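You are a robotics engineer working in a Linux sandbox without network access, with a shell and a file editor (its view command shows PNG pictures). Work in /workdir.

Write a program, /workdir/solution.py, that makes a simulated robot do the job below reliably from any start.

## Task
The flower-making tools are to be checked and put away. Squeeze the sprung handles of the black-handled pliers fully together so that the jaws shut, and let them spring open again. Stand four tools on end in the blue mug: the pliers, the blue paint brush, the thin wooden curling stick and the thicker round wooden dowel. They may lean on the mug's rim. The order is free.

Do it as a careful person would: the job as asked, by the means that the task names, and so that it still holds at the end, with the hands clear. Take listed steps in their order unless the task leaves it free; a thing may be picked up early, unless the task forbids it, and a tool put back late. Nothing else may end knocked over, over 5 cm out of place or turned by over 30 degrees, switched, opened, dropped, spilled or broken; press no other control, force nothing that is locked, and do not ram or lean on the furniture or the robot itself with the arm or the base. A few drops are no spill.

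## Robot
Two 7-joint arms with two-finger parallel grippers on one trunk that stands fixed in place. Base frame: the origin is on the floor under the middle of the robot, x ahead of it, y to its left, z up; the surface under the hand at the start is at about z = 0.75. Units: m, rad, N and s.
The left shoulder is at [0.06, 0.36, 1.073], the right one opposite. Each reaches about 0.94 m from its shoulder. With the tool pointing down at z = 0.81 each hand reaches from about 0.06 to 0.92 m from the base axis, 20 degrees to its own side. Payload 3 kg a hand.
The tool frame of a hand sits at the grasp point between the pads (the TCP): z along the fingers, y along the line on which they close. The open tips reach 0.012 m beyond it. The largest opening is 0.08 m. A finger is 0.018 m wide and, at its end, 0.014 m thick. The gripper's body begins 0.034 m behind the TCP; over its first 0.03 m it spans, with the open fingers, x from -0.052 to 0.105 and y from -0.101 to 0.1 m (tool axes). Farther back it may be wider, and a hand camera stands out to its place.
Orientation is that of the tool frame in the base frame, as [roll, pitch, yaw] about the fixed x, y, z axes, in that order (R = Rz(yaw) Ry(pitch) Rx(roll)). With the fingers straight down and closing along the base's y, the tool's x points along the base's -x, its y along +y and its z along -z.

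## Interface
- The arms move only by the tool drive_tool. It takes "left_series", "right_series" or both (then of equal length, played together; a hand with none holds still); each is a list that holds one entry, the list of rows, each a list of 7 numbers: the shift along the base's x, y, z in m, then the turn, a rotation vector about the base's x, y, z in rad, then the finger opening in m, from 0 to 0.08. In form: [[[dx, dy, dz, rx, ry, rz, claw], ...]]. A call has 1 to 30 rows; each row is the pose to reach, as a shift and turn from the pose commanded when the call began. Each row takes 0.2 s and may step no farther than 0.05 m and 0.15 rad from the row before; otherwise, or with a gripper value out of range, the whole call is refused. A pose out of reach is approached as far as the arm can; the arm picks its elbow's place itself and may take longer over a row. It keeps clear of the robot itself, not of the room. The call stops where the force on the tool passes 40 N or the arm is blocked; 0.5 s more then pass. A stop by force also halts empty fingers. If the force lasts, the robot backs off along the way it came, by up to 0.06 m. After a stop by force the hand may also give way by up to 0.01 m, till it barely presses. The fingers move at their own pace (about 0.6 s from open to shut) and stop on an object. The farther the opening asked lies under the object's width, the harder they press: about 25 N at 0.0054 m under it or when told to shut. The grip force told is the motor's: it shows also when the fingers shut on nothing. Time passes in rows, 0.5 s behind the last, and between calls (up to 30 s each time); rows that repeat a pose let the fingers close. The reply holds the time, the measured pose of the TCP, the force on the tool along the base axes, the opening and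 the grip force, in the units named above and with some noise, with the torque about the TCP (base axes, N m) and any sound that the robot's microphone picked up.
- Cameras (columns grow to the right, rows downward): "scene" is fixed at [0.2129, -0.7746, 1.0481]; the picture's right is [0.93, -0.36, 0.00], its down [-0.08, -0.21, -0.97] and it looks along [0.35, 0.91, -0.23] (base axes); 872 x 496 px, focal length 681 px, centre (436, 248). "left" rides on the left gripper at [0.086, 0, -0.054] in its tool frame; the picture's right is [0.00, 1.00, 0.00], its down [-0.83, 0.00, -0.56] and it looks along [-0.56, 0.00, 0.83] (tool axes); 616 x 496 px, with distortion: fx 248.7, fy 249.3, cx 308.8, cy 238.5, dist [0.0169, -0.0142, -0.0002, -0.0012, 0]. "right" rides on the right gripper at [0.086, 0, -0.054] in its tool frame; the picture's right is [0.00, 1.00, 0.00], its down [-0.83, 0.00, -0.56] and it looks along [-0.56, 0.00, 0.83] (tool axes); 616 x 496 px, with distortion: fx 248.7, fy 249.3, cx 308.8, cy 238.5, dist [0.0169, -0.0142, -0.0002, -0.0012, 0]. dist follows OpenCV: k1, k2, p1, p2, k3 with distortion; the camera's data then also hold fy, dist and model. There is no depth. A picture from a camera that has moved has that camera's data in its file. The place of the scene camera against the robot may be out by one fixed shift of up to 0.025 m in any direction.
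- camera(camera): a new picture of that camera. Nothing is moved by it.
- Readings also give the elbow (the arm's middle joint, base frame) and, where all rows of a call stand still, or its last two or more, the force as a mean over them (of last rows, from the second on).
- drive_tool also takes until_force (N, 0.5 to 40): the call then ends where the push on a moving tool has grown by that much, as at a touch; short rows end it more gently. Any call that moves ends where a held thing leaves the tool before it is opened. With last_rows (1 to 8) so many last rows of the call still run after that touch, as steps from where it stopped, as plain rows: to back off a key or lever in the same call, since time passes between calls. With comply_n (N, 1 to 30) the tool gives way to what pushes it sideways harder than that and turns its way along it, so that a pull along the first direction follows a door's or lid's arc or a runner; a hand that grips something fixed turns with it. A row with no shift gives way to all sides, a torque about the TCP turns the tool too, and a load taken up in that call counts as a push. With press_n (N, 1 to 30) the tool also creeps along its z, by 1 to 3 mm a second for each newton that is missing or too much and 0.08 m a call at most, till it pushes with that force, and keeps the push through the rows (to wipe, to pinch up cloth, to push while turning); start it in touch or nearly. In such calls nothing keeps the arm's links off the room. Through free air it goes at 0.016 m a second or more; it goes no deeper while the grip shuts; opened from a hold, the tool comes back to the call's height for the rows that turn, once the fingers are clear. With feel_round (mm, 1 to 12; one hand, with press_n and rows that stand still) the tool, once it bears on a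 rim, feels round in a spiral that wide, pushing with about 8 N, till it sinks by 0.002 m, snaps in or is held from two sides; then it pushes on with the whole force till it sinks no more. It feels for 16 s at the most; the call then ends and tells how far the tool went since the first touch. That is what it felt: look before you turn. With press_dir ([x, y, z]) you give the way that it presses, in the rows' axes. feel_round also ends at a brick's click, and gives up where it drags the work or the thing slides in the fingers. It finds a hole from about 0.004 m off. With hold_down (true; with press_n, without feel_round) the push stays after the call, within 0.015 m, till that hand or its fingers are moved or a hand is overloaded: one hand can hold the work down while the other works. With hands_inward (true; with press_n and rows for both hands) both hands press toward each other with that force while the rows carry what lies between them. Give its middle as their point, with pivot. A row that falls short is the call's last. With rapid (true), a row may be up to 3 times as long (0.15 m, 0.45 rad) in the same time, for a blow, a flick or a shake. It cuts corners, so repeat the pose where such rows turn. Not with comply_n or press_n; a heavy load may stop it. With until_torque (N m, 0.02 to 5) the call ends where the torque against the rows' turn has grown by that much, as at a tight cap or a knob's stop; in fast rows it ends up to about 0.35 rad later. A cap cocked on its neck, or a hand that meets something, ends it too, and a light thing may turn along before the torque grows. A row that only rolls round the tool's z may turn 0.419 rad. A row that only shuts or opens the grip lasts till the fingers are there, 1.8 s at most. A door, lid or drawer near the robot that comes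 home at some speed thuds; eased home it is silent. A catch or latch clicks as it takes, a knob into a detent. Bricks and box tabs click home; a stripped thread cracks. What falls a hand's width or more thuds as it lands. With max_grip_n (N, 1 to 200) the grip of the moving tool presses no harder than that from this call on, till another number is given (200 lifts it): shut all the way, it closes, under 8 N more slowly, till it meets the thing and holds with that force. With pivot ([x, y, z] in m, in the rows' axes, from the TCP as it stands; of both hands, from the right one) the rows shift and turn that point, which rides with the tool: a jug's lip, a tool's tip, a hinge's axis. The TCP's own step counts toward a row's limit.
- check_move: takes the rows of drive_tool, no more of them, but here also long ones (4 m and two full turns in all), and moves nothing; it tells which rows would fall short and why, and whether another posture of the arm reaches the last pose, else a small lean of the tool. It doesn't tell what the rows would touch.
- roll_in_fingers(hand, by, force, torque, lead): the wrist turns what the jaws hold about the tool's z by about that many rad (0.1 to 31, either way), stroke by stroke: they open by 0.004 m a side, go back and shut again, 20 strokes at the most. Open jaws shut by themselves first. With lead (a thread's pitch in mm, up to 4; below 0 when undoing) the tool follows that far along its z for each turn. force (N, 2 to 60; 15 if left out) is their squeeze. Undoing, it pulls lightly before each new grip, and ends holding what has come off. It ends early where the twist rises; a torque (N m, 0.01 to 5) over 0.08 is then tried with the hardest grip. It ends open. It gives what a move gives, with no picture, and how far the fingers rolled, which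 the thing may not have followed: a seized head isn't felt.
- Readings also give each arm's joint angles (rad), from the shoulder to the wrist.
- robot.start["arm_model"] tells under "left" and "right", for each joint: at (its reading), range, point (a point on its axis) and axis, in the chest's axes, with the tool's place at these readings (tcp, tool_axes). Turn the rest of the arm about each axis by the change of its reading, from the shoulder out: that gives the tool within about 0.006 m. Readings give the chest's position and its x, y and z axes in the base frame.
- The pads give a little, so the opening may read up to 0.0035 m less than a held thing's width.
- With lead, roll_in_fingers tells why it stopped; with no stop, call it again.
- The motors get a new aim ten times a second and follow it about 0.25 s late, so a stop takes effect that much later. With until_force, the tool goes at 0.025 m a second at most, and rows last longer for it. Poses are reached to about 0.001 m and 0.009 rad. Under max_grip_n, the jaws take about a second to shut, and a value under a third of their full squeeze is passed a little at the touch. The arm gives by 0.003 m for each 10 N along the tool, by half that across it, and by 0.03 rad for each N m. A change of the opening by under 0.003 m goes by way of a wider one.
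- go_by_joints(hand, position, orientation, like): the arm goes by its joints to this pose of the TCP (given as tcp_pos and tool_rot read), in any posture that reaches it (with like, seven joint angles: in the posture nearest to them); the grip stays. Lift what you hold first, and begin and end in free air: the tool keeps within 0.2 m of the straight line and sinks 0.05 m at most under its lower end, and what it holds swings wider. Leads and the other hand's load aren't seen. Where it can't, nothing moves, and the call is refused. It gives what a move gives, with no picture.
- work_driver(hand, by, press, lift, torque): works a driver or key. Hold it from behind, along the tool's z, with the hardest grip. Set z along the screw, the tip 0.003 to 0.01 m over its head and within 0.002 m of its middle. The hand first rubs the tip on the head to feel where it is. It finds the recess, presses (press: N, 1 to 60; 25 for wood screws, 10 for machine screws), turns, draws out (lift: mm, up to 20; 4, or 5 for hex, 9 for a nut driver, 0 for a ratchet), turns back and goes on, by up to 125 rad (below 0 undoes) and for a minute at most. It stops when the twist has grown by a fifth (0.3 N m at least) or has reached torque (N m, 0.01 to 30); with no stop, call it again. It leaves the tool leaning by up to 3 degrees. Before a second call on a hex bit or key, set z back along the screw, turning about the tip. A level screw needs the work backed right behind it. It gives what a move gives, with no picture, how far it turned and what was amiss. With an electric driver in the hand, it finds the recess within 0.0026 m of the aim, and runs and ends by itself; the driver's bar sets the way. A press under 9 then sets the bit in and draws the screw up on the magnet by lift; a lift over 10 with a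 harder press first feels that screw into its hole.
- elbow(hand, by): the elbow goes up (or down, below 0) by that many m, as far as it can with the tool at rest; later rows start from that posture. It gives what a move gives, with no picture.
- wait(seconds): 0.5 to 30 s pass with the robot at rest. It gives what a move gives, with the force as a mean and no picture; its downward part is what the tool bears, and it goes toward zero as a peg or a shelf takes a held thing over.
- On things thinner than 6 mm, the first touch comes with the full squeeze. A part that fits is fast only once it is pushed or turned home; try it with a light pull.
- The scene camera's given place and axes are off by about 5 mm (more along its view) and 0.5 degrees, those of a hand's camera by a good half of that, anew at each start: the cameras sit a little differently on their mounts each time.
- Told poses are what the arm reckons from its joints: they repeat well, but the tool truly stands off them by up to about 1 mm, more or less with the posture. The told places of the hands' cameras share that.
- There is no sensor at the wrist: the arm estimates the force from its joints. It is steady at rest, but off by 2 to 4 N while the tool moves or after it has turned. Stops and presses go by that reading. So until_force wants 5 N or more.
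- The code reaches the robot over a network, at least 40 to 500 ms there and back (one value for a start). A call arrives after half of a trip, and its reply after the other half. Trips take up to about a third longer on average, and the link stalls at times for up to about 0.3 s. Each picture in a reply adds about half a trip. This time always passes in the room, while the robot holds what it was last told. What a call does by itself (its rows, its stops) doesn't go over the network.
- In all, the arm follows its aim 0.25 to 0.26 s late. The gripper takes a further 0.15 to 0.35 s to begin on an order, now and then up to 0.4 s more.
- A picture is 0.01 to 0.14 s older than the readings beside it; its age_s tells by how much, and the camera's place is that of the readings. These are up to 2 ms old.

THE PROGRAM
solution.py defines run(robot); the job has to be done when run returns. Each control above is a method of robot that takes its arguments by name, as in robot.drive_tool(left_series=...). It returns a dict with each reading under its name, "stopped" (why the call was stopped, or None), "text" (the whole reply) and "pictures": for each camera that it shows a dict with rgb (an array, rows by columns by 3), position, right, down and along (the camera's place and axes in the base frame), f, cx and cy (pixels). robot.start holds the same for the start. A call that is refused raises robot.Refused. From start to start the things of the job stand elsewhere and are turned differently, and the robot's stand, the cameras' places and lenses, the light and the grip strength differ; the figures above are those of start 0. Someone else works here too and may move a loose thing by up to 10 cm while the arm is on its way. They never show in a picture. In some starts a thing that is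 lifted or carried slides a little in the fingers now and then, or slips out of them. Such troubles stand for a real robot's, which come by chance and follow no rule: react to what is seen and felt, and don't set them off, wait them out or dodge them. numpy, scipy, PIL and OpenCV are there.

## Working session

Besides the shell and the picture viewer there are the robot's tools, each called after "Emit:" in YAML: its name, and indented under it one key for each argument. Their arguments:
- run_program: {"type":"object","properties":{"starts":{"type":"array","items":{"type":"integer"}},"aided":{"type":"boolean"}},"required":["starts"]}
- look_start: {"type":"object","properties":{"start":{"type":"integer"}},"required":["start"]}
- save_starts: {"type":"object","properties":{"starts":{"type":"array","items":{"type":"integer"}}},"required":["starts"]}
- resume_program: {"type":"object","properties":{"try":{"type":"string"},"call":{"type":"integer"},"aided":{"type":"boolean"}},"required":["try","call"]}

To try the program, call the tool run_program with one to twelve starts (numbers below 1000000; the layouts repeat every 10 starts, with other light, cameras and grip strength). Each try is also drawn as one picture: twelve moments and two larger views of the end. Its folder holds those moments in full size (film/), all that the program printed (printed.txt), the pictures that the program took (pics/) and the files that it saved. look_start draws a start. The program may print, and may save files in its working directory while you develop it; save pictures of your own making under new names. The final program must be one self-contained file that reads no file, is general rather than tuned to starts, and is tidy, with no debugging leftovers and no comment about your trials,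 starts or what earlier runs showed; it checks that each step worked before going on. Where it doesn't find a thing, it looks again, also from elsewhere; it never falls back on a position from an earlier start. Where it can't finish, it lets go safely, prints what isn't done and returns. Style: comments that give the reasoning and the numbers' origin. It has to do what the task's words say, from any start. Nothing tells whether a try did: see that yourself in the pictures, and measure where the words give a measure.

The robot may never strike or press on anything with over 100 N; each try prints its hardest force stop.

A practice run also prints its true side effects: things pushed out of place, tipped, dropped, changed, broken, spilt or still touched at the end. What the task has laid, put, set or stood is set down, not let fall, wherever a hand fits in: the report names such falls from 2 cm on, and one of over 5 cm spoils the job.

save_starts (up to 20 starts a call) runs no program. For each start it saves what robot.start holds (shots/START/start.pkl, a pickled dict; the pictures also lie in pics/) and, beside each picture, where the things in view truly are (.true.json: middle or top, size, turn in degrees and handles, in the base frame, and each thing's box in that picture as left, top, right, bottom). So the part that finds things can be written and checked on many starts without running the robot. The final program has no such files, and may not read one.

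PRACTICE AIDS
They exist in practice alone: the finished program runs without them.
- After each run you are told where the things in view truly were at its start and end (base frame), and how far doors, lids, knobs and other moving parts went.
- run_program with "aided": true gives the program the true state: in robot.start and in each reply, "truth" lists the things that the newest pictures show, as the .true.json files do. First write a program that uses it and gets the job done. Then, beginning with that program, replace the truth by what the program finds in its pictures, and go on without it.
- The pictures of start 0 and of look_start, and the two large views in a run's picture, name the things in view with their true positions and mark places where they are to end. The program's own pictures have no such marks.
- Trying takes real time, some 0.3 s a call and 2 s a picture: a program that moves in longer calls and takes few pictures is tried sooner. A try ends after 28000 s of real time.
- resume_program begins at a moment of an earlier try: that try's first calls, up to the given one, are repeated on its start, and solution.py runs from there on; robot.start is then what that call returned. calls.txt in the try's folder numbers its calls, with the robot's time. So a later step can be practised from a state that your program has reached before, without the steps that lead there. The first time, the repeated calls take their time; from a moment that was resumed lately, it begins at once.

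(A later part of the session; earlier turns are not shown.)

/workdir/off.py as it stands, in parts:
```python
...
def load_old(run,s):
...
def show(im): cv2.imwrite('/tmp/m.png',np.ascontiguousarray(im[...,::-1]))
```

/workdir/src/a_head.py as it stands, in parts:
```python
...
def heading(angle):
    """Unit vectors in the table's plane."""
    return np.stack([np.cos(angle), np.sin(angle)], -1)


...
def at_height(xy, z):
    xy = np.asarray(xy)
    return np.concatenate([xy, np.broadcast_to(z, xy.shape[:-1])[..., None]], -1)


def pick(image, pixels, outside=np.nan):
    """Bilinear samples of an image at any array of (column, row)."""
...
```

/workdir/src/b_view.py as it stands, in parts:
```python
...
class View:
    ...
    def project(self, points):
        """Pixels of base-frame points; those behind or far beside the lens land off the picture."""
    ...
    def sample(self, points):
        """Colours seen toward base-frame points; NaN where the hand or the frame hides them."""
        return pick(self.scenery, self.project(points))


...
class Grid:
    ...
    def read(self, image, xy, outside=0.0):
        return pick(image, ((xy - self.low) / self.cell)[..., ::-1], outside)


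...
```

View /tmp/m.png

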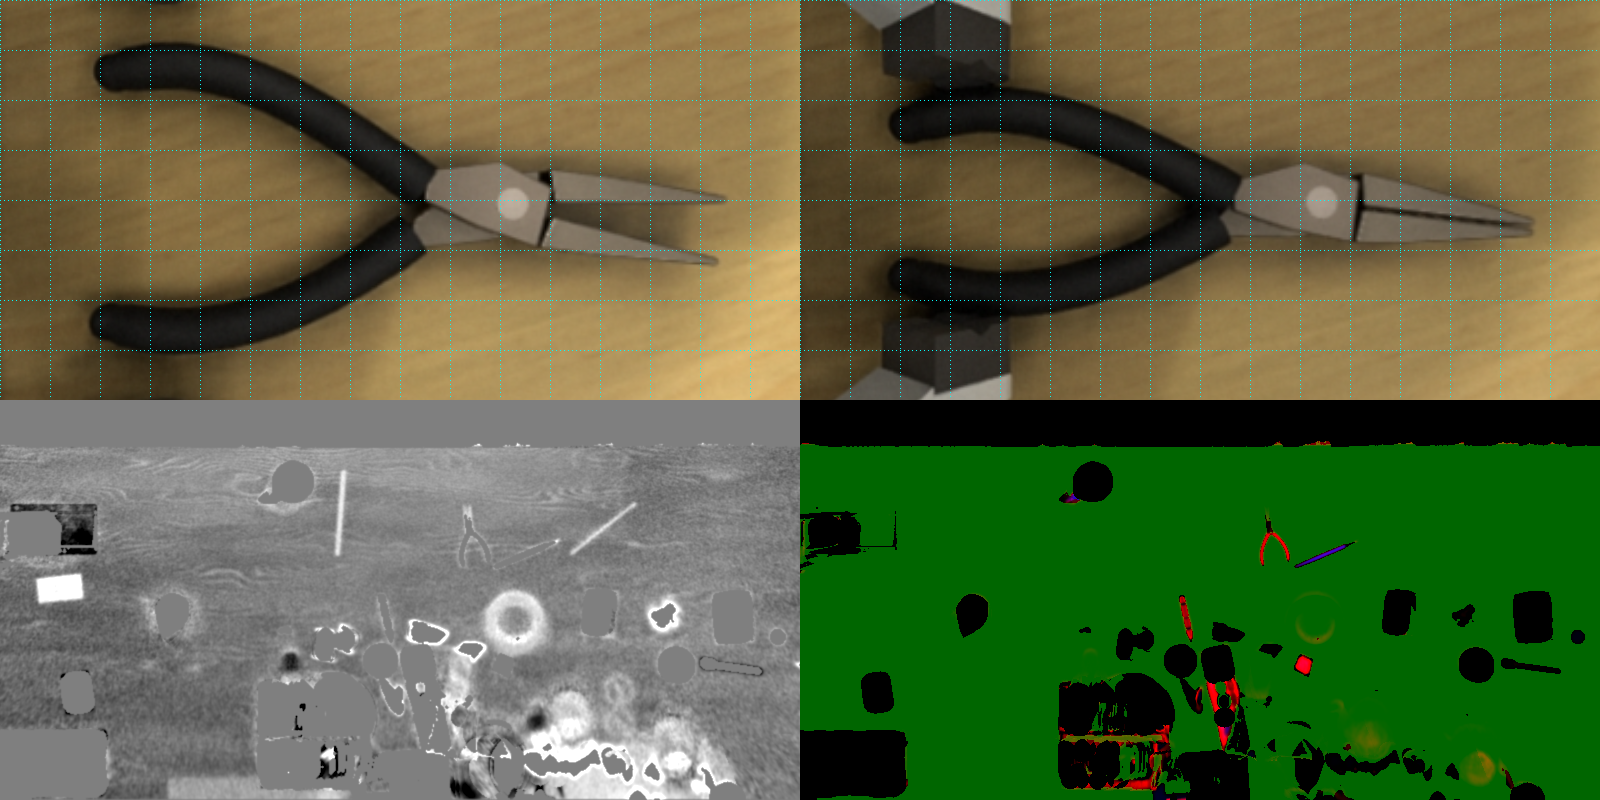

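```bash
cd /workdir && ls -la . src runs && cat src/a_head.py src/b_view.py
```

```text
.:
total 64
drwxr-xr-x  7 agent agent 4096 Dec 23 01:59 .
drwxr-xr-x 22 root  root  4096 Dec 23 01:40 ..
-rw-r--r--  1 agent agent 1973 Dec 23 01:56 calib.pkl
-rw-r--r--  1 agent agent 2333 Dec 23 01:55 calib.py
-rw-r--r--  1 agent agent 4626 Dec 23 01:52 exp1.py
-rw-r--r--  1 agent agent  524 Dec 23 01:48 mont.py
-rw-r--r--  1 agent agent 1008 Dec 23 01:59 off.py
drwxr-xr-x  2 agent agent 4096 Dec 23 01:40 pics
drwxr-xr-x 14 agent agent 4096 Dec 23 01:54 runs
drwxr-xr-x 22 agent agent 4096 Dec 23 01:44 shots
-rw-r--r--  1 agent agent 2532 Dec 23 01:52 solution.py
drwxr-xr-x  2 agent agent 4096 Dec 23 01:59 src
drwxr-xr-x  3 agent agent 4096 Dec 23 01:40 start0
-rw-r--r--  1 agent agent  728 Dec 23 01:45 summ.py
-rw-r--r--  1 agent agent  656 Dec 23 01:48 vis.py

runs:
total 56
drwxr-xr-x 14 agent agent 4096 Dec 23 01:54 .
drwxr-xr-x  7 agent agent 4096 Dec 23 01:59 ..
drwxr-xr-x  4 agent agent 4096 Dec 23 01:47 002_start0
drwxr-xr-x  4 agent agent 4096 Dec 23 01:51 003_start0
drwxr-xr-x  4 agent agent 4096 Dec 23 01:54 004_start0
drwxr-xr-x  4 agent agent 4096 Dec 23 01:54 004_start1
drwxr-xr-x  4 agent agent 4096 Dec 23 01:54 004_start2
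drwxr-xr-x  4 agent agent 4096 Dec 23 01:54 004_start3
drwxr-xr-x  4 agent agent 4096 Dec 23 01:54 004_start4
drwxr-xr-x  4 agent agent 4096 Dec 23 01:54 004_start5
drwxr-xr-x  4 agent agent 4096 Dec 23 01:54 004_start6
drwxr-xr-x  4 agent agent 4096 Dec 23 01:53 004_start7
drwxr-xr-x  4 agent agent 4096 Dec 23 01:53 004_start8
drwxr-xr-x  4 agent agent 4096 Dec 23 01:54 004_start9

src:
total 20
drwxr-xr-x 2 agent agent 4096 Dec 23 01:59 .
drwxr-xr-x 7 agent agent 4096 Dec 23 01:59 ..
-rw-r--r-- 1 agent agent 3260 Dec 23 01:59 a_head.py
-rw-r--r-- 1 agent agent 7478 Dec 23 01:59 b_view.py
"""Check the pliers and stand the four flower-making tools in the blue mug.

Both hand cameras sweep the table. That gives the places of the tools and the mug, and a map of
heights that the hands keep clear of. Each tool is then gripped near its upper end, measured in
the hand, turned upright and lowered to a free spot of the mug's floor. A tool that no hand can
take straight to the mug is first laid down where one can.

A hand's pose is [x, y, z, yaw, pitch, roll]. With all angles zero the fingers point down and the
camera is on the robot's side; a positive pitch swings the fingers toward the camera's side.
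Units are m, rad and N. Sizes and colours of things are measured in rectified camera pictures.
"""
import itertools
from dataclasses import dataclass

import cv2
import numpy as np
from scipy import ndimage
from scipy.spatial.transform import Rotation

DEG = np.pi / 180
TABLE = 0.75                    # as given; the last millimetres are felt for at each grip
UP = np.array([0, 0, 1.0, 0, 0, 0])

RIM = TABLE + 0.095             # the mug's rim, floor and radii
MUG_FLOOR = TABLE + 0.007
MUG_INNER, MUG_OUTER, MUG_HANDLE = 0.0355, 0.039, 0.077

CELL = 0.002                    # about one pixel of the sweep's pictures
MAP_LOW, MAP_HIGH = np.array([0.26, -0.9]), np.array([1.06, 0.9])     # all that a hand reaches


def heading(angle):
    """Unit vectors in the table's plane."""
    return np.stack([np.cos(angle), np.sin(angle)], -1)


def wrap(angle):
    return (angle + np.pi) % (2 * np.pi) - np.pi


def ramp(value, zero, one):
    """A soft threshold that runs from 0 at `zero` to 1 at `one`."""
    return np.clip((value - zero) / (one - zero), 0, 1)


def lattice(*axes):
    """All combinations of the axes' values, one to a row."""
    return np.stack(np.meshgrid(*axes, indexing="ij"), -1).reshape(-1, len(axes))


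def at_height(xy, z):
    xy = np.asarray(xy)
    return np.concatenate([xy, np.broadcast_to(z, xy.shape[:-1])[..., None]], -1)


def pick(image, pixels, outside=np.nan):
    """Bilinear samples of an image at any array of (column, row)."""
    flat = np.asarray(pixels, np.float32).reshape(-1, 2)
    block = np.pad(flat, ((0, -len(flat) % 1024), (0, 0))).reshape(-1, 1024, 2)
    values = cv2.remap(image, block, None, cv2.INTER_LINEAR, borderValue=(outside,) * 4)
    values = values.reshape(-1, *image.shape[2:])[:len(flat)]
    return values.reshape(pixels.shape[:-1] + image.shape[2:])


def disc(radius, cell):
    return cv2.getStructuringElement(cv2.MORPH_ELLIPSE, (2 * round(radius / cell) + 1,) * 2)


def climb(score, start, steps, rounds=4):
    """Maximise a vectorised score on ever finer lattices; gives the best point and its score."""
    offsets = lattice(*[np.arange(-2, 3) * step for step in steps])
    for level in range(rounds):
        trials = start + offsets / 2 ** level
        scores = score(trials)
        start = trials[np.argmax(scores)]
    return start, float(scores.max())


def rotation(pose):
    """The tool frame's orientation at a pose."""
    return Rotation.from_euler("ZXY", [pose[3], pose[5], pose[4] + np.pi])


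def placed(pose, points):
    """Points of the tool frame in the base frame."""
    return pose[:3] + np.asarray(points) @ rotation(pose).as_matrix().T


# ---------------------------------------------------------------------------------- pictures

class View:
    """A hand camera's picture, with its colours taken relative to the table's.

    The three channels are log green ("light"), log red/green ("red") and log blue/green ("blue").
    With the table's own values taken off, exposure and colour cast drop out.
    """

    def __init__(self, picture, pose, gap, mount_error):
        self.picture, self.pose, self.gap = picture, pose.copy(), gap
        self.axes = np.column_stack([picture[name] for name in ("right", "down", "along")])
        self.origin = picture["position"] + self.axes @ mount_error
        smooth = cv2.GaussianBlur(picture["rgb"].astype(np.float32), (0, 0), 0.6)
        red, green, blue = cv2.split(np.log(smooth + 4))
        self.colours = cv2.merge([green, red - green, blue - green])
        hand = self.own_hand()
        yellow = (green - blue > 0.3) & (red > green - 0.05) & (green > np.log(60)) & ~hand
        self.colours -= np.median(self.colours[yellow if yellow.any() else ~hand], axis=0)
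        self.scenery = np.where(hand[..., None], np.nan, self.colours).astype(np.float32)

    def project(self, points):
        """Pixels of base-frame points; those behind or far beside the lens land off the picture."""
        local = (points - self.origin) @ self.axes
        depth = np.maximum(local[..., 2], 1e-3)
        x, y = local[..., 0] / depth, local[..., 1] / depth
        k1, k2, p1, p2, k3 = self.picture["dist"]
        xc, yc = np.clip(x, -2, 2), np.clip(y, -2, 2)
        r2 = np.minimum(xc * xc + yc * yc, 3.5)       # farther out the polynomial folds back
        radial = 1 + r2 * (k1 + r2 * (k2 + r2 * k3))
        u = x * radial + 2 * p1 * xc * yc + p2 * (r2 + 2 * xc * xc)
        v = y * radial + 2 * p2 * xc * yc + p1 * (r2 + 2 * yc * yc)
        return np.stack([self.picture["cx"] + self.picture["f"] * u,
                         self.picture["cy"] + self.picture["fy"] * v], -1)

    def own_hand(self):
        """Mask of the two fingers (pad and shank) and the gripper's body."""
        half = self.gap / 2
        boxes = [((-0.022, 0.022), (-0.11, -0.05, 0, 0.05, 0.11), (-0.05, -0.035))]
        for side in (-1, 1):
            boxes.append(((-0.010, 0.010), side * (half + np.r_[-0.001, 0.016]), (-0.010, 0.013)))
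            boxes.append(((-0.012, 0.012), side * (half + np.r_[0.005, 0.028]), (-0.036, -0.008)))
        mask = np.zeros(self.picture["rgb"].shape[:2], np.uint8)
        for box in boxes:
            corners = self.project(placed(self.pose, lattice(*box))).astype(np.int32)
            cv2.fillConvexPoly(mask, cv2.convexHull(corners), 1)
        return cv2.dilate(mask, np.ones((5, 5), np.uint8)) > 0

    def sample(self, points):
        """Colours seen toward base-frame points; NaN where the hand or the frame hides them."""
        return pick(self.scenery, self.project(points))


def find_mount_error(pictures):
    """How far a hand camera sits from its told place, in its own axes, from its wide-open pads.

    The brightest value of each pixel over several pictures leaves only the black pads dark. The
    corner of each pad's top and inner edge then shows where the camera is: a camera in its told
    place has these corners at x = -0.04 and 0.04, y = 0.031, z = 0.1056.
    """
    def edge(profile):
        level = (np.median(profile[:6]) + np.median(profile[-8:])) / 2
        i = max(1, np.argmax(profile > level))
        return i - (profile[i] - level) / max(profile[i] - profile[i - 1], 1e-3)

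    first = pictures[0]
    lens = np.array([[first["f"], 0, first["cx"]], [0, first["fy"], first["cy"]], [0, 0, 1]])
    bright = np.max([cv2.GaussianBlur(p["rgb"].max(2).astype(np.float32), (0, 0), 0.8)
                     for p in pictures], 0)
    coarse = cv2.blur(bright, (31, 51))               # a pad's size in the picture
    corners = []
    for side in (-1, 1):
        u, v, _ = (lens @ [side * 0.475, 0.41, 1]).astype(int)       # toward the pad's middle
        du, dv = cv2.minMaxLoc(coarse[v - 35:v + 35, u - 40:u + 40])[2]
        u, v = u + du - 40, v + dv - 35
        inward = u - 8 * side
        corners.append([u - side * edge(bright[v - 25:v + 5, u:u - 45 * side:-side].min(0)),
                        v - edge(bright[v:v - 55:-1, inward - 3:inward + 4].mean(1))])
    rays = cv2.undistortPoints(np.array(corners, float)[:, None], lens,
                               np.array(first["dist"], float))[:, 0]
    seen = np.r_[rays.mean(0), 1] * 0.08 / (rays[1, 0] - rays[0, 0])
    error = np.array([0, 0.031, 0.1056]) - seen
    credible = np.all(np.abs(error) < [0.012, 0.012, 0.025])     # four times the stated scatter
    return error if credible else np.zeros(3)


class Grid:
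    """Square cells over a part of the table; rows run along x and columns along y."""

    def __init__(self, low, high, cell):
        self.low, self.cell = np.asarray(low), cell
        self.xy = np.stack(np.meshgrid(*[np.arange(a, b, cell) for a, b in zip(low, high)],
                                       indexing="ij"), -1)

    def read(self, image, xy, outside=0.0):
        return pick(image, ((xy - self.low) / self.cell)[..., ::-1], outside)


def woody(colours):
    """True for the table and bare wood, lit or shaded."""
    light, red, blue = np.moveaxis(colours, -1, 0)
    return (light > -0.9) & (np.abs(red) < 0.11) & (np.abs(blue) < 0.27)


def blueness(colours):
    """The mug's glaze and the brush's handle have blue minus red of 1.5 to 2.5, grey has 0.8."""
    return np.nan_to_num(ramp(colours[..., 2] - colours[..., 1], 0.9, 1.4))


def greyness(colours):
    lead = colours[..., 2] - colours[..., 1]
    return np.nan_to_num(ramp(lead, 0.25, 0.45) * ramp(lead, 1.3, 1.0)
                         * ramp(colours[..., 1], 0.02, -0.05))


class TableTop:
    """What lies flat on the table, seen from straight above and pieced together from views."""

    def __init__(self, views, grid):
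        self.grid = grid
        total = np.zeros(grid.xy.shape[:2] + (3,), np.float32)
        weight = np.zeros(grid.xy.shape[:2], np.float32)
        points = at_height(grid.xy, TABLE + 0.004)        # the height of a lying tool's axis
        for view in views:
            colours = view.sample(points)
            # Patches wider than any tool are other things, or tall ones that hide the table.
            wide = cv2.morphologyEx((~woody(colours)).astype(np.uint8), cv2.MORPH_OPEN,
                                    disc(0.015, grid.cell))
            usable = (cv2.dilate(wide, disc(0.003, grid.cell)) == 0) & np.isfinite(colours[..., 0])
            share = usable / np.sum((points - view.origin) ** 2, -1) ** 4      # near is sharp
            total += np.nan_to_num(colours) * share[..., None]
            weight += share
        colours = total / np.where(weight > 0, weight, np.nan)[..., None]
        light, red, blue = np.moveaxis(np.nan_to_num(colours), -1, 0)
        self.bare = woody(colours)
        # In this mix of the two hues shadows cancel, and the rods' wood lies 0.1 over the table's.
        tan = np.where(ndimage.binary_erosion(self.bare), blue + 2.5 * red, 0).astype(np.float32)
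        self.cues = {"tan": cv2.GaussianBlur(tan, (0, 0), 0.0013 / grid.cell) / 0.1,
                     "blue": (ramp(blue - red, 0.3, 1.5) * ramp(blue, 0.3, 0.6)).astype(np.float32),
                     "black": (ramp(light, -0.3, -1.3) * ramp(blue, 0, 0.2)).astype(np.float32)}
```

```bash
cd /workdir && cat off.py && cat exp1.py && cat mont.py && cat solution.py
```

```text
import pickle,sys,glob,time,os
exec(''.join(open(f).read() for f in sorted(glob.glob('/workdir/src/[a-y]_*.py'))))
np.set_printoptions(suppress=True,precision=3,linewidth=200)
def pose_of(r,h):
    R=Rotation.from_euler('xyz',r[h+'_tool_rot'])*Rotation.from_euler('y',-np.pi); y,ro,pi=R.as_euler('ZXY')
    return np.r_[r[h+'_tcp_pos'],y,pi,ro]
def load_old(run,s):
    L=pickle.load(open(f'/workdir/runs/{run}/log.pkl','rb')); L0=pickle.load(open(f'/workdir/runs/004_start{s}/log.pkl','rb'))
    err={h:find_mount_error([r['pictures'][h] for t,hh,r in L0 if t=='sweep' and hh==h]) for h in('left','right')}
    V=[]
    for t,h,r in L:
        if t=='move': m=r
        elif h!='scene':
            v=View(r['pictures'][h],pose_of(m,h),m[h+'_finger_gap'],err[h]); v.tag=t; v.hand=h; v.truth={x['name']:x for x in r['truth']}; V.append(v)
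    return V
def g8(z): return np.repeat(np.clip(z*255,0,255).astype(np.uint8)[...,None],3,2)
def show(im): cv2.imwrite('/tmp/m.png',np.ascontiguousarray(im[...,::-1]))
import numpy as np, time, pickle
from scipy.spatial.transform import Rotation as Rot
DOWN=Rot.from_matrix(np.diag([-1,1,-1.]))
rad=np.radians
def rot(w): return Rot.from_euler('ZXY',[w[3],w[5],w[4]])*DOWN
LOG=[]
class Arm:
    def __init__(s,robot,h):
        s.robot,s.h=robot,h; s.pose=np.zeros(6); s.claw=0.08; s.read(robot.start)
    def read(s,r):
        s.r=r; R=Rot.from_euler('xyz',r[s.h+'_tool_rot']); y,ro,pi=(R*DOWN.inv()).as_euler('ZXY')
        y=s.pose[3]+(y-s.pose[3]+np.pi)%(2*np.pi)-np.pi
        s.pose=np.r_[r[s.h+'_tcp_pos'],y,pi,ro]; s.gap=r[s.h+'_finger_gap']
    def rows(s,poses,claw):
        R0=rot(s.pose).inv()
        return [[*map(float,w[:3]-s.pose[:3]),*map(float,(rot(w)*R0).as_rotvec()),float(claw)] for w in poses]
    def call(s,rows,tag,**k):
        r=s.robot.drive_tool(**{s.h+'_series':[rows]},**k); s.read(r); h=s.h
        extra={a:b for a,b in r.items() if not a.startswith(('left','right','chest')) and a not in('text','truth','pictures','time_s')}
        print(tag,r['time_s'],np.round(s.pose,4),'F',r[h+'_force'],'gap',s.gap,r[h+'_grip_force'],'q',r[h+'_joint angles'],extra)
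        LOG.append(('move',h,r)); return r
    def go(s,*ways,step=0.04,turn=0.12,tag='',**k):
        P=[];a=s.pose
        for b in ways:
            b=np.array(b,float); n=int(max(np.linalg.norm((b-a)[:3])/step,np.linalg.norm((b-a)[3:])/turn))+1
            P+=[a+(b-a)*(i+1)/n for i in range(n)]; a=b
        for i in range(0,len(P),22):
            rows=s.rows(P[i:i+22],s.claw); s.pose[3]=P[i:i+22][-1][3]
            r=s.call(rows,tag,**k)
            if r['stopped']: break
        return r
    def grip(s,claw,n=1,**k):
        s.claw=claw; return s.call([[0,0,0,0,0,0,claw]]*n,'grip',**k)
NAMES=['pliers handle','black-handled pliers','blue paint brush','wooden curling stick','long wooden dowel','blue mug']
def run(robot):
    np.set_printoptions(suppress=True,linewidth=200)
    A={h:Arm(robot,h) for h in('left','right')}
    T={t['name']:t for t in robot.start['truth']}
    def shot(h,names=()):
        r=robot.camera(camera=h); LOG.append(('pic',h,r))
        for t in r['truth']:
            if t['name'] in names: print('     ',{k:v for k,v in t.items() if k in('name','centre','yaw','tilt','now','pivot','foot_top_z')})
    park={'left':[0.42,0.42,1.02,0,0,0],'right':[0.42,-0.45,1.02,0,0,0]}
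    for h in A: A[h].go(park[h])
    mug=np.array(T['spare mug']['top']); th=rad(40); Z=np.array([0,0,1,0,0,0.])
    for name,h,off in(('black-handled pliers','left',(0.008,-0.004)),('blue paint brush','left',(-0.015,0.015)),('wooden curling stick','left',(-0.02,0)),('long wooden dowel','right',(-0.015,-0.018))):
        t=T[name]; a=A[h]; print('=====',name)
        if 'pliers' in name:
            ang=rad(t['yaw']-3); u=np.array([np.cos(ang),np.sin(ang),0]); g=np.array(T['pliers handle']['pivot'])-0.066*u; L=0.107; op=0.08
        else:
            ang=rad(t['yaw']+180); u=np.array([np.cos(ang),np.sin(ang),0]); back=0.04 if 'brush' in name else 0.02
            g=np.array(t['centre'])-(t['size'][0]/2-back)*u; L=t['size'][0]-back; op=0.03
        yaw=np.arctan2(-u[1],-u[0]); w=np.r_[0,0,0,yaw,th,0]; R=rot(w)
        w[:3]=np.r_[g[:2],0.75]-R.apply([-0.009,0,0.012])
        a.claw=op; a.go(w+0.2*Z,w+0.07*Z,tag='hover'); shot(h,[name])
        a.go(w+0.005*Z,tag='down',step=0.02); a.go(w-0.008*Z,step=0.001,until_force=6,tag='touch'); print('   touch dz',a.pose[2]-w[2])
        print(robot.wait(seconds=0.5)[h+'_force'])
        a.go(a.pose+0.001*Z,tag='up1'); print('   dz',a.pose[2]-w[2]); shot('scene')
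        if 'pliers' in name:
            a.grip(0,max_grip_n=10); shot(h,NAMES[:2]); a.grip(0,max_grip_n=25); shot(h,NAMES[:2]); a.grip(0,max_grip_n=200); shot(h,NAMES[:2]); a.grip(0.08); shot(h,NAMES[:2])
        a.grip(0,max_grip_n=200); shot(h,[name])
        foot=rot(a.pose).inv().apply(g+L*u-a.pose[:3])
        a.go(w+0.03*Z,tag='lift',step=0.02); shot(h,[name])
        az=np.arctan2(mug[1]-(0.36 if h=='left' else -0.36),mug[0]-0.06)
        v=np.r_[0,0,0,az,th-np.pi/2,0]; v[:3]=mug+[*off,0]-rot(v).apply(foot)
        a.go(w+0.22*Z,v+0.16*Z,tag='over'); shot(h,[name]); shot('scene')
        a.go(v+0.05*Z,step=0.01,until_force=8,tag='in'); shot(h,NAMES)
        a.go(v+0.003*Z,step=0.01,until_force=8,tag='in'); shot(h,NAMES); shot('scene')
        a.grip(op); shot(h,NAMES)
        v=a.pose.copy(); v[:3]-=rot(v).apply([0,0,0.04]); a.go(v,v+0.1*Z,tag='out')
        a.go([mug[0]+0.04,mug[1],0.98,0,rad(34),0],tag='look'); shot(h,NAMES); shot('scene')
        if 'stick' in name or 'dowel' in name: a.go(park[h])
    pickle.dump(LOG,open('log.pkl','wb'))
import sys,glob,cv2,numpy as np
fs=sys.argv[3:]; cols=int(sys.argv[1]); k=float(sys.argv[2])
ims=[]
for f in fs:
    im=cv2.imread(f); im=cv2.resize(im,None,fx=k,fy=k,interpolation=cv2.INTER_AREA); cv2.putText(im,f.split('/')[-1][:-4],(3,14),0,0.5,(0,0,255),1); ims.append(im)
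h=max(i.shape[0] for i in ims); w=max(i.shape[1] for i in ims)
M=np.zeros((h*((len(ims)+cols-1)//cols),w*cols,3),np.uint8)
for i,im in enumerate(ims): M[i//cols*h:i//cols*h+im.shape[0],i%cols*w:i%cols*w+im.shape[1]]=im
cv2.imwrite('/tmp/m.png',M)
import numpy as np, time, pickle
from scipy.spatial.transform import Rotation as Rot
DOWN=Rot.from_matrix(np.diag([-1,1,-1.]))
rad=np.radians
def rot(w): return Rot.from_euler('ZXY',[w[3],w[5],w[4]])*DOWN
LOG=[]
class Arm:
    def __init__(s,robot,h):
        s.robot,s.h=robot,h; s.pose=np.zeros(6); s.claw=0.08; s.read(robot.start)
    def read(s,r):
        s.r=r; R=Rot.from_euler('xyz',r[s.h+'_tool_rot']); y,ro,pi=(R*DOWN.inv()).as_euler('ZXY')
        y=s.pose[3]+(y-s.pose[3]+np.pi)%(2*np.pi)-np.pi
        s.pose=np.r_[r[s.h+'_tcp_pos'],y,pi,ro]; s.gap=r[s.h+'_finger_gap']
    def rows(s,poses,claw):
        R0=rot(s.pose).inv()
        return [[*map(float,w[:3]-s.pose[:3]),*map(float,(rot(w)*R0).as_rotvec()),float(claw)] for w in poses]
    def call(s,rows,tag,**k):
        r=s.robot.drive_tool(**{s.h+'_series':[rows]},**k); s.read(r); h=s.h
        extra={a:b for a,b in r.items() if not a.startswith(('left','right','chest')) and a not in('text','truth','pictures','time_s')}
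        print(tag,r['time_s'],np.round(s.pose,4),'F',r[h+'_force'],'gap',s.gap,r[h+'_grip_force'],'q',r[h+'_joint angles'],extra)
        LOG.append(('move',h,r)); return r
    def go(s,*ways,step=0.04,turn=0.12,tag='',**k):
        P=[];a=s.pose
        for b in ways:
            b=np.array(b,float); n=int(max(np.linalg.norm((b-a)[:3])/step,np.linalg.norm((b-a)[3:])/turn))+1
            P+=[a+(b-a)*(i+1)/n for i in range(n)]; a=b
        for i in range(0,len(P),22):
            rows=s.rows(P[i:i+22],s.claw); s.pose[3]=P[i:i+22][-1][3]
            r=s.call(rows,tag,**k)
            if r['stopped']: break
        return r
    def grip(s,claw,n=1,**k):
        s.claw=claw; return s.call([[0,0,0,0,0,0,claw]]*n,'grip',**k)
NAMES=['pliers handle','black-handled pliers','blue paint brush','wooden curling stick','long wooden dowel','blue mug']

def run(robot):
    import io,contextlib
    A={h:Arm(robot,h) for h in('left','right')}
    def shot(h,tag):
        r=robot.camera(camera=h); LOG.append((tag,h,r))
    with contextlib.redirect_stdout(io.StringIO()):
        A['right'].go([0.52,-0.52,1.08,0,rad(8),0])
        for h,ys in(('left',(0.05,0.15,0.25,0.35,0.45)),('right',(-0.52,-0.42,-0.32,-0.22,-0.12))):
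            for y in ys:
                A[h].go([0.55,y,1.08,0,rad(8),0]); shot(h,'sweep')
        for h,y in(('right',-0.25),('left',0.3)):
            for w in([0.6,y,1.0,1.3,0.2,0],[0.6,y,1.0,-1.3,0.2,0],[0.55,y,0.95,0,0.3,0]):
                A[h].go(w); shot(h,'extra')
    pickle.dump(LOG,open('log.pkl','wb'))
```

View /workdir/start0/pics/000_scene.png

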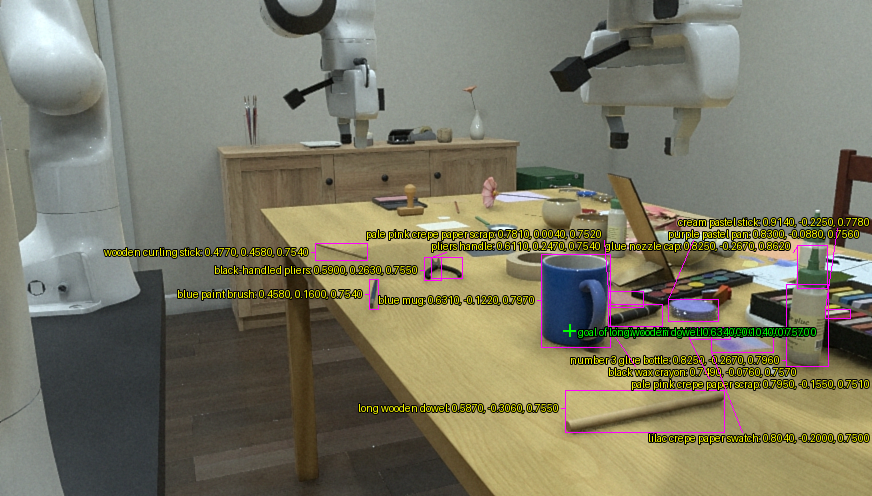

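```bash
cd /workdir && ls runs/003_start0 runs/003_start0/pics | head -80; python3 -c "
import pickle
s=pickle.load(open('shots/0/start.pkl','rb'))
print(s.keys()); print(s['arm_model'])
L=pickle.load(open('runs/004_start0/log.pkl','rb'))
for t,h,r in L:
    if t=='sweep':
        for x in r['truth']: print({k:v for k,v in x.items() if k!='box'})
        break
"
```

```text
runs/003_start0:
calls.txt
film
film.png
log.pkl
pics
printed.txt
solution.py

runs/003_start0/pics:
000_left.json
000_left.png
000_right.json
000_right.png
000_scene.json
000_scene.png
005_left.json
005_left.png
011_scene.json
011_scene.png
013_left.json
013_left.png
015_left.json
015_left.png
018_left.json
018_left.png
020_left.json
020_left.png
022_left.json
022_left.png
024_left.json
024_left.png
027_left.json
027_left.png
028_scene.json
028_scene.png
031_left.json
031_left.png
033_left.json
033_left.png
034_scene.json
034_scene.png
036_left.json
036_left.png
040_left.json
040_left.png
041_scene.json
041_scene.png
043_left.json
043_left.png
049_scene.json
049_scene.png
051_left.json
051_left.png
053_left.json
053_left.png
056_left.json
056_left.png
057_scene.json
057_scene.png
060_left.json
060_left.png
062_left.json
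062_left.png
063_scene.json
063_scene.png
065_left.json
065_left.png
069_left.json
069_left.png
070_scene.json
070_scene.png
073_left.json
073_left.png
079_scene.json
079_scene.png
081_left.json
081_left.png
083_left.json
083_left.png
dict_keys(['stopped', 'text', 'time_s', 'left_tcp_pos', 'left_tool_rot', 'left_force', 'left_torque', 'left_finger_gap', 'left_grip_force', 'left_joint angles', 'left_elbow', 'right_tcp_pos', 'right_tool_rot', 'right_force', 'right_torque', 'right_finger_gap', 'right_grip_force', 'right_joint angles', 'right_elbow', 'chest position', 'chest axes', 'pictures', 'arm_model'])
{'left': {'at': [-0.01396, -0.22969, 0.07645, 2.61433, 0.02531, 0.75695, 0.04189], 'range': [[-2.86234, 2.86234], [-1.72788, 1.72788], [-2.86234, 2.86234], [0.10472, 3.03687], [-2.86234, 2.86234], [-0.57596, 3.12414], [-3.64774, 2.07694]], 'point': [[0.06, 0.36, 0.0], [0.06, 0.36, 0.0], [-0.012, 0.359, 0.3077], [0.0682, 0.3538, 0.3264], [0.3914, 0.3381, 0.1038], [0.3914, 0.3381, 0.1038], [0.4793, 0.3344, -0.0032]], 'axis': [[0.0, 0.0, -1.0], [-0.0139, 0.9999, 0.0], [0.2277, 0.0032, -0.9737], [0.0606, 0.998, 0.0174], [-0.6859, 0.0289, 0.7272], [0.0422, 0.9991, 0.0], [0.0003, 0.0, 1.0]], 'slides': [False, False, False, False, False, False, False], 'tcp': [0.4793, 0.3344, -0.1032], 'tool_axes': [[-1.0, 0.0002, 0.0003], [0.0002, 1.0, 0.0], [-0.0003, 0.0, -1.0]]}, 'right': {'at': [0.19949, 0.28501, 0.07802, 1.89822, -0.02653, 0.95993, 0.29025], 'range': [[-2.86234, 2.86234], [-1.72788, 1.72788], [-2.86234, 2.86234], [0.10472, 3.03687], [-2.86234, 2.86234], [-0.57596, 3.12414], [-3.64774, 2.07694]], 'point': [[0.06, -0.36, 0.0], [0.06, -0.36, 0.0], [0.1471, -0.3424, 0.3033], [0.2232, -0.3204, 0.2801], [0.5705, -0.2192, 0.1272], [0.5705, -0.2192, 0.1272], [0.6548, -0.194, 0.0202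]], 'axis': [[0.0, 0.0, 1.0], [-0.1982, 0.9802, 0.0], [0.2756, 0.0557, 0.9597], [-0.2709, 0.9623, 0.0219], [0.7847, 0.234, -0.574], [-0.2857, 0.9583, 0.0001], [-0.0006, 0.0, -1.0]], 'slides': [False, False, False, False, False, False, False], 'tcp': [0.6547, -0.194, -0.0798], 'tool_axes': [[-1.0, 0.0005, 0.0006], [0.0005, 1.0, 0.0], [-0.0006, 0.0, -1.0]]}}
{'name': 'pliers handle', 'centre': [0.611, 0.247, 0.754], 'moves': 'turns', 'axis': [0.0, 0.0, -1.0], 'pivot': [0.604, 0.28, 0.755], 'now': -0.0, 'shut_open': [0.0, 14.0]}
{'name': 'black-handled pliers', 'centre': [0.59, 0.263, 0.755], 'size': [0.123, 0.039, 0.009], 'yaw': 76.0, 'tilt': 0, 'foot_top_z': [0.75, 0.759]}
{'name': 'spare mug', 'top': [0.634, -0.104, 0.757], 'size': [0.051, 0.051], 'yaw': -100.0}
{'name': 'blue paint brush', 'centre': [0.458, 0.16, 0.754], 'size': [0.145, 0.008, 0.008], 'yaw': -109.0, 'tilt': 0, 'foot_top_z': [0.75, 0.758]}
{'name': 'wooden curling stick', 'centre': [0.477, 0.458, 0.754], 'size': [0.165, 0.007, 0.007], 'yaw': 111.0, 'tilt': 0, 'foot_top_z': [0.75, 0.757]}
{'name': 'long wooden dowel', 'centre': [0.587, -0.306, 0.755], 'size': [0.169, 0.01, 0.01], 'yaw': -1.0, 'tilt': 0, 'foot_top_z': [0.75, 0.76]}
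{'name': 'blue mug', 'centre': [0.631, -0.122, 0.797], 'size': [0.116, 0.078, 0.095], 'yaw': -100.0, 'tilt': 0, 'foot_top_z': [0.75, 0.845], 'handles': [[0.622, -0.175, 0.805]]}
{'name': 'blue bottle vase', 'centre': [0.73, -0.5, 0.823], 'size': [0.079, 0.075, 0.146], 'yaw': 180.0, 'tilt': 0, 'foot_top_z': [0.75, 0.896]}
{'name': 'masking tape', 'centre': [0.75, 0.18, 0.762], 'size': [0.112, 0.112, 0.025], 'yaw': 180.0, 'tilt': 0, 'foot_top_z': [0.75, 0.775]}
{'name': 'black wax crayon', 'centre': [0.749, -0.076, 0.757], 'size': [0.097, 0.013, 0.013], 'yaw': 13.0, 'tilt': 0, 'foot_top_z': [0.75, 0.763]}
{'name': 'pale pink crepe paper scrap', 'centre': [0.781, 0.004, 0.752], 'corners': [[0.793, -0.033, 0.751], [0.801, 0.027, 0.752], [0.779, 0.048, 0.754], [0.755, -0.026, 0.75]], 'top_z': 0.755, 'own_corners': [[0.801, 0.027, 0.752], [0.779, 0.048, 0.754], [0.755, -0.026, 0.75], [0.793, -0.033, 0.751]], 'lies_open': 1.0}
{'name': 'plywood table sign', 'centre': [0.863, 0.068, 0.835], 'size': [0.066, 0.094, 0.169], 'yaw': 83.0, 'tilt': 0, 'foot_top_z': [0.75, 0.919]}
{'name': 'pale pink crepe paper scrap', 'centre': [0.815, 0.088, 0.753], 'corners': [[0.822, 0.056, 0.75], [0.838, 0.096, 0.75], [0.807, 0.121, 0.753], [0.793, 0.079, 0.762]], 'top_z': 0.762, 'own_corners': [[0.838, 0.096, 0.75], [0.807, 0.121, 0.753], [0.793, 0.079, 0.762], [0.822, 0.056, 0.75]], 'lies_open': 1.0}
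```

```bash
cd /workdir && cat > /tmp/t1.py <<'E'
exec(open('/workdir/off.py').read())
rows=[]
for s in range(10):
    V=[v for v in load_old(f'004_start{s}',s) if v.tag=='sweep']
    T={}
    for v in V: T.update(v.truth)
    row=[]
    for n in('blue paint brush','black-handled pliers','wooden curling stick','long wooden dowel'):
        t=T[n]; c=np.array(t['centre'][:2]); u=heading(t['yaw']*DEG); w=heading(t['yaw']*DEG+np.pi/2)
        S,W=np.meshgrid(np.arange(-0.1,0.1,0.0007),np.arange(-0.035,0.035,0.0007))
        P=at_height(c+S[...,None]*u+W[...,None]*w,0.754)
        v=min(V,key=lambda v:np.linalg.norm(v.origin[:2]-c)+np.isnan(v.sample(P)).mean())
        row.append(np.nan_to_num(pick(v.picture['rgb'].astype(np.float32),v.project(P))).astype(np.uint8))
    rows.append(np.hstack(row))
show(np.vstack(rows))
E
python3 /tmp/t1.py
```

```text
(no output)
```

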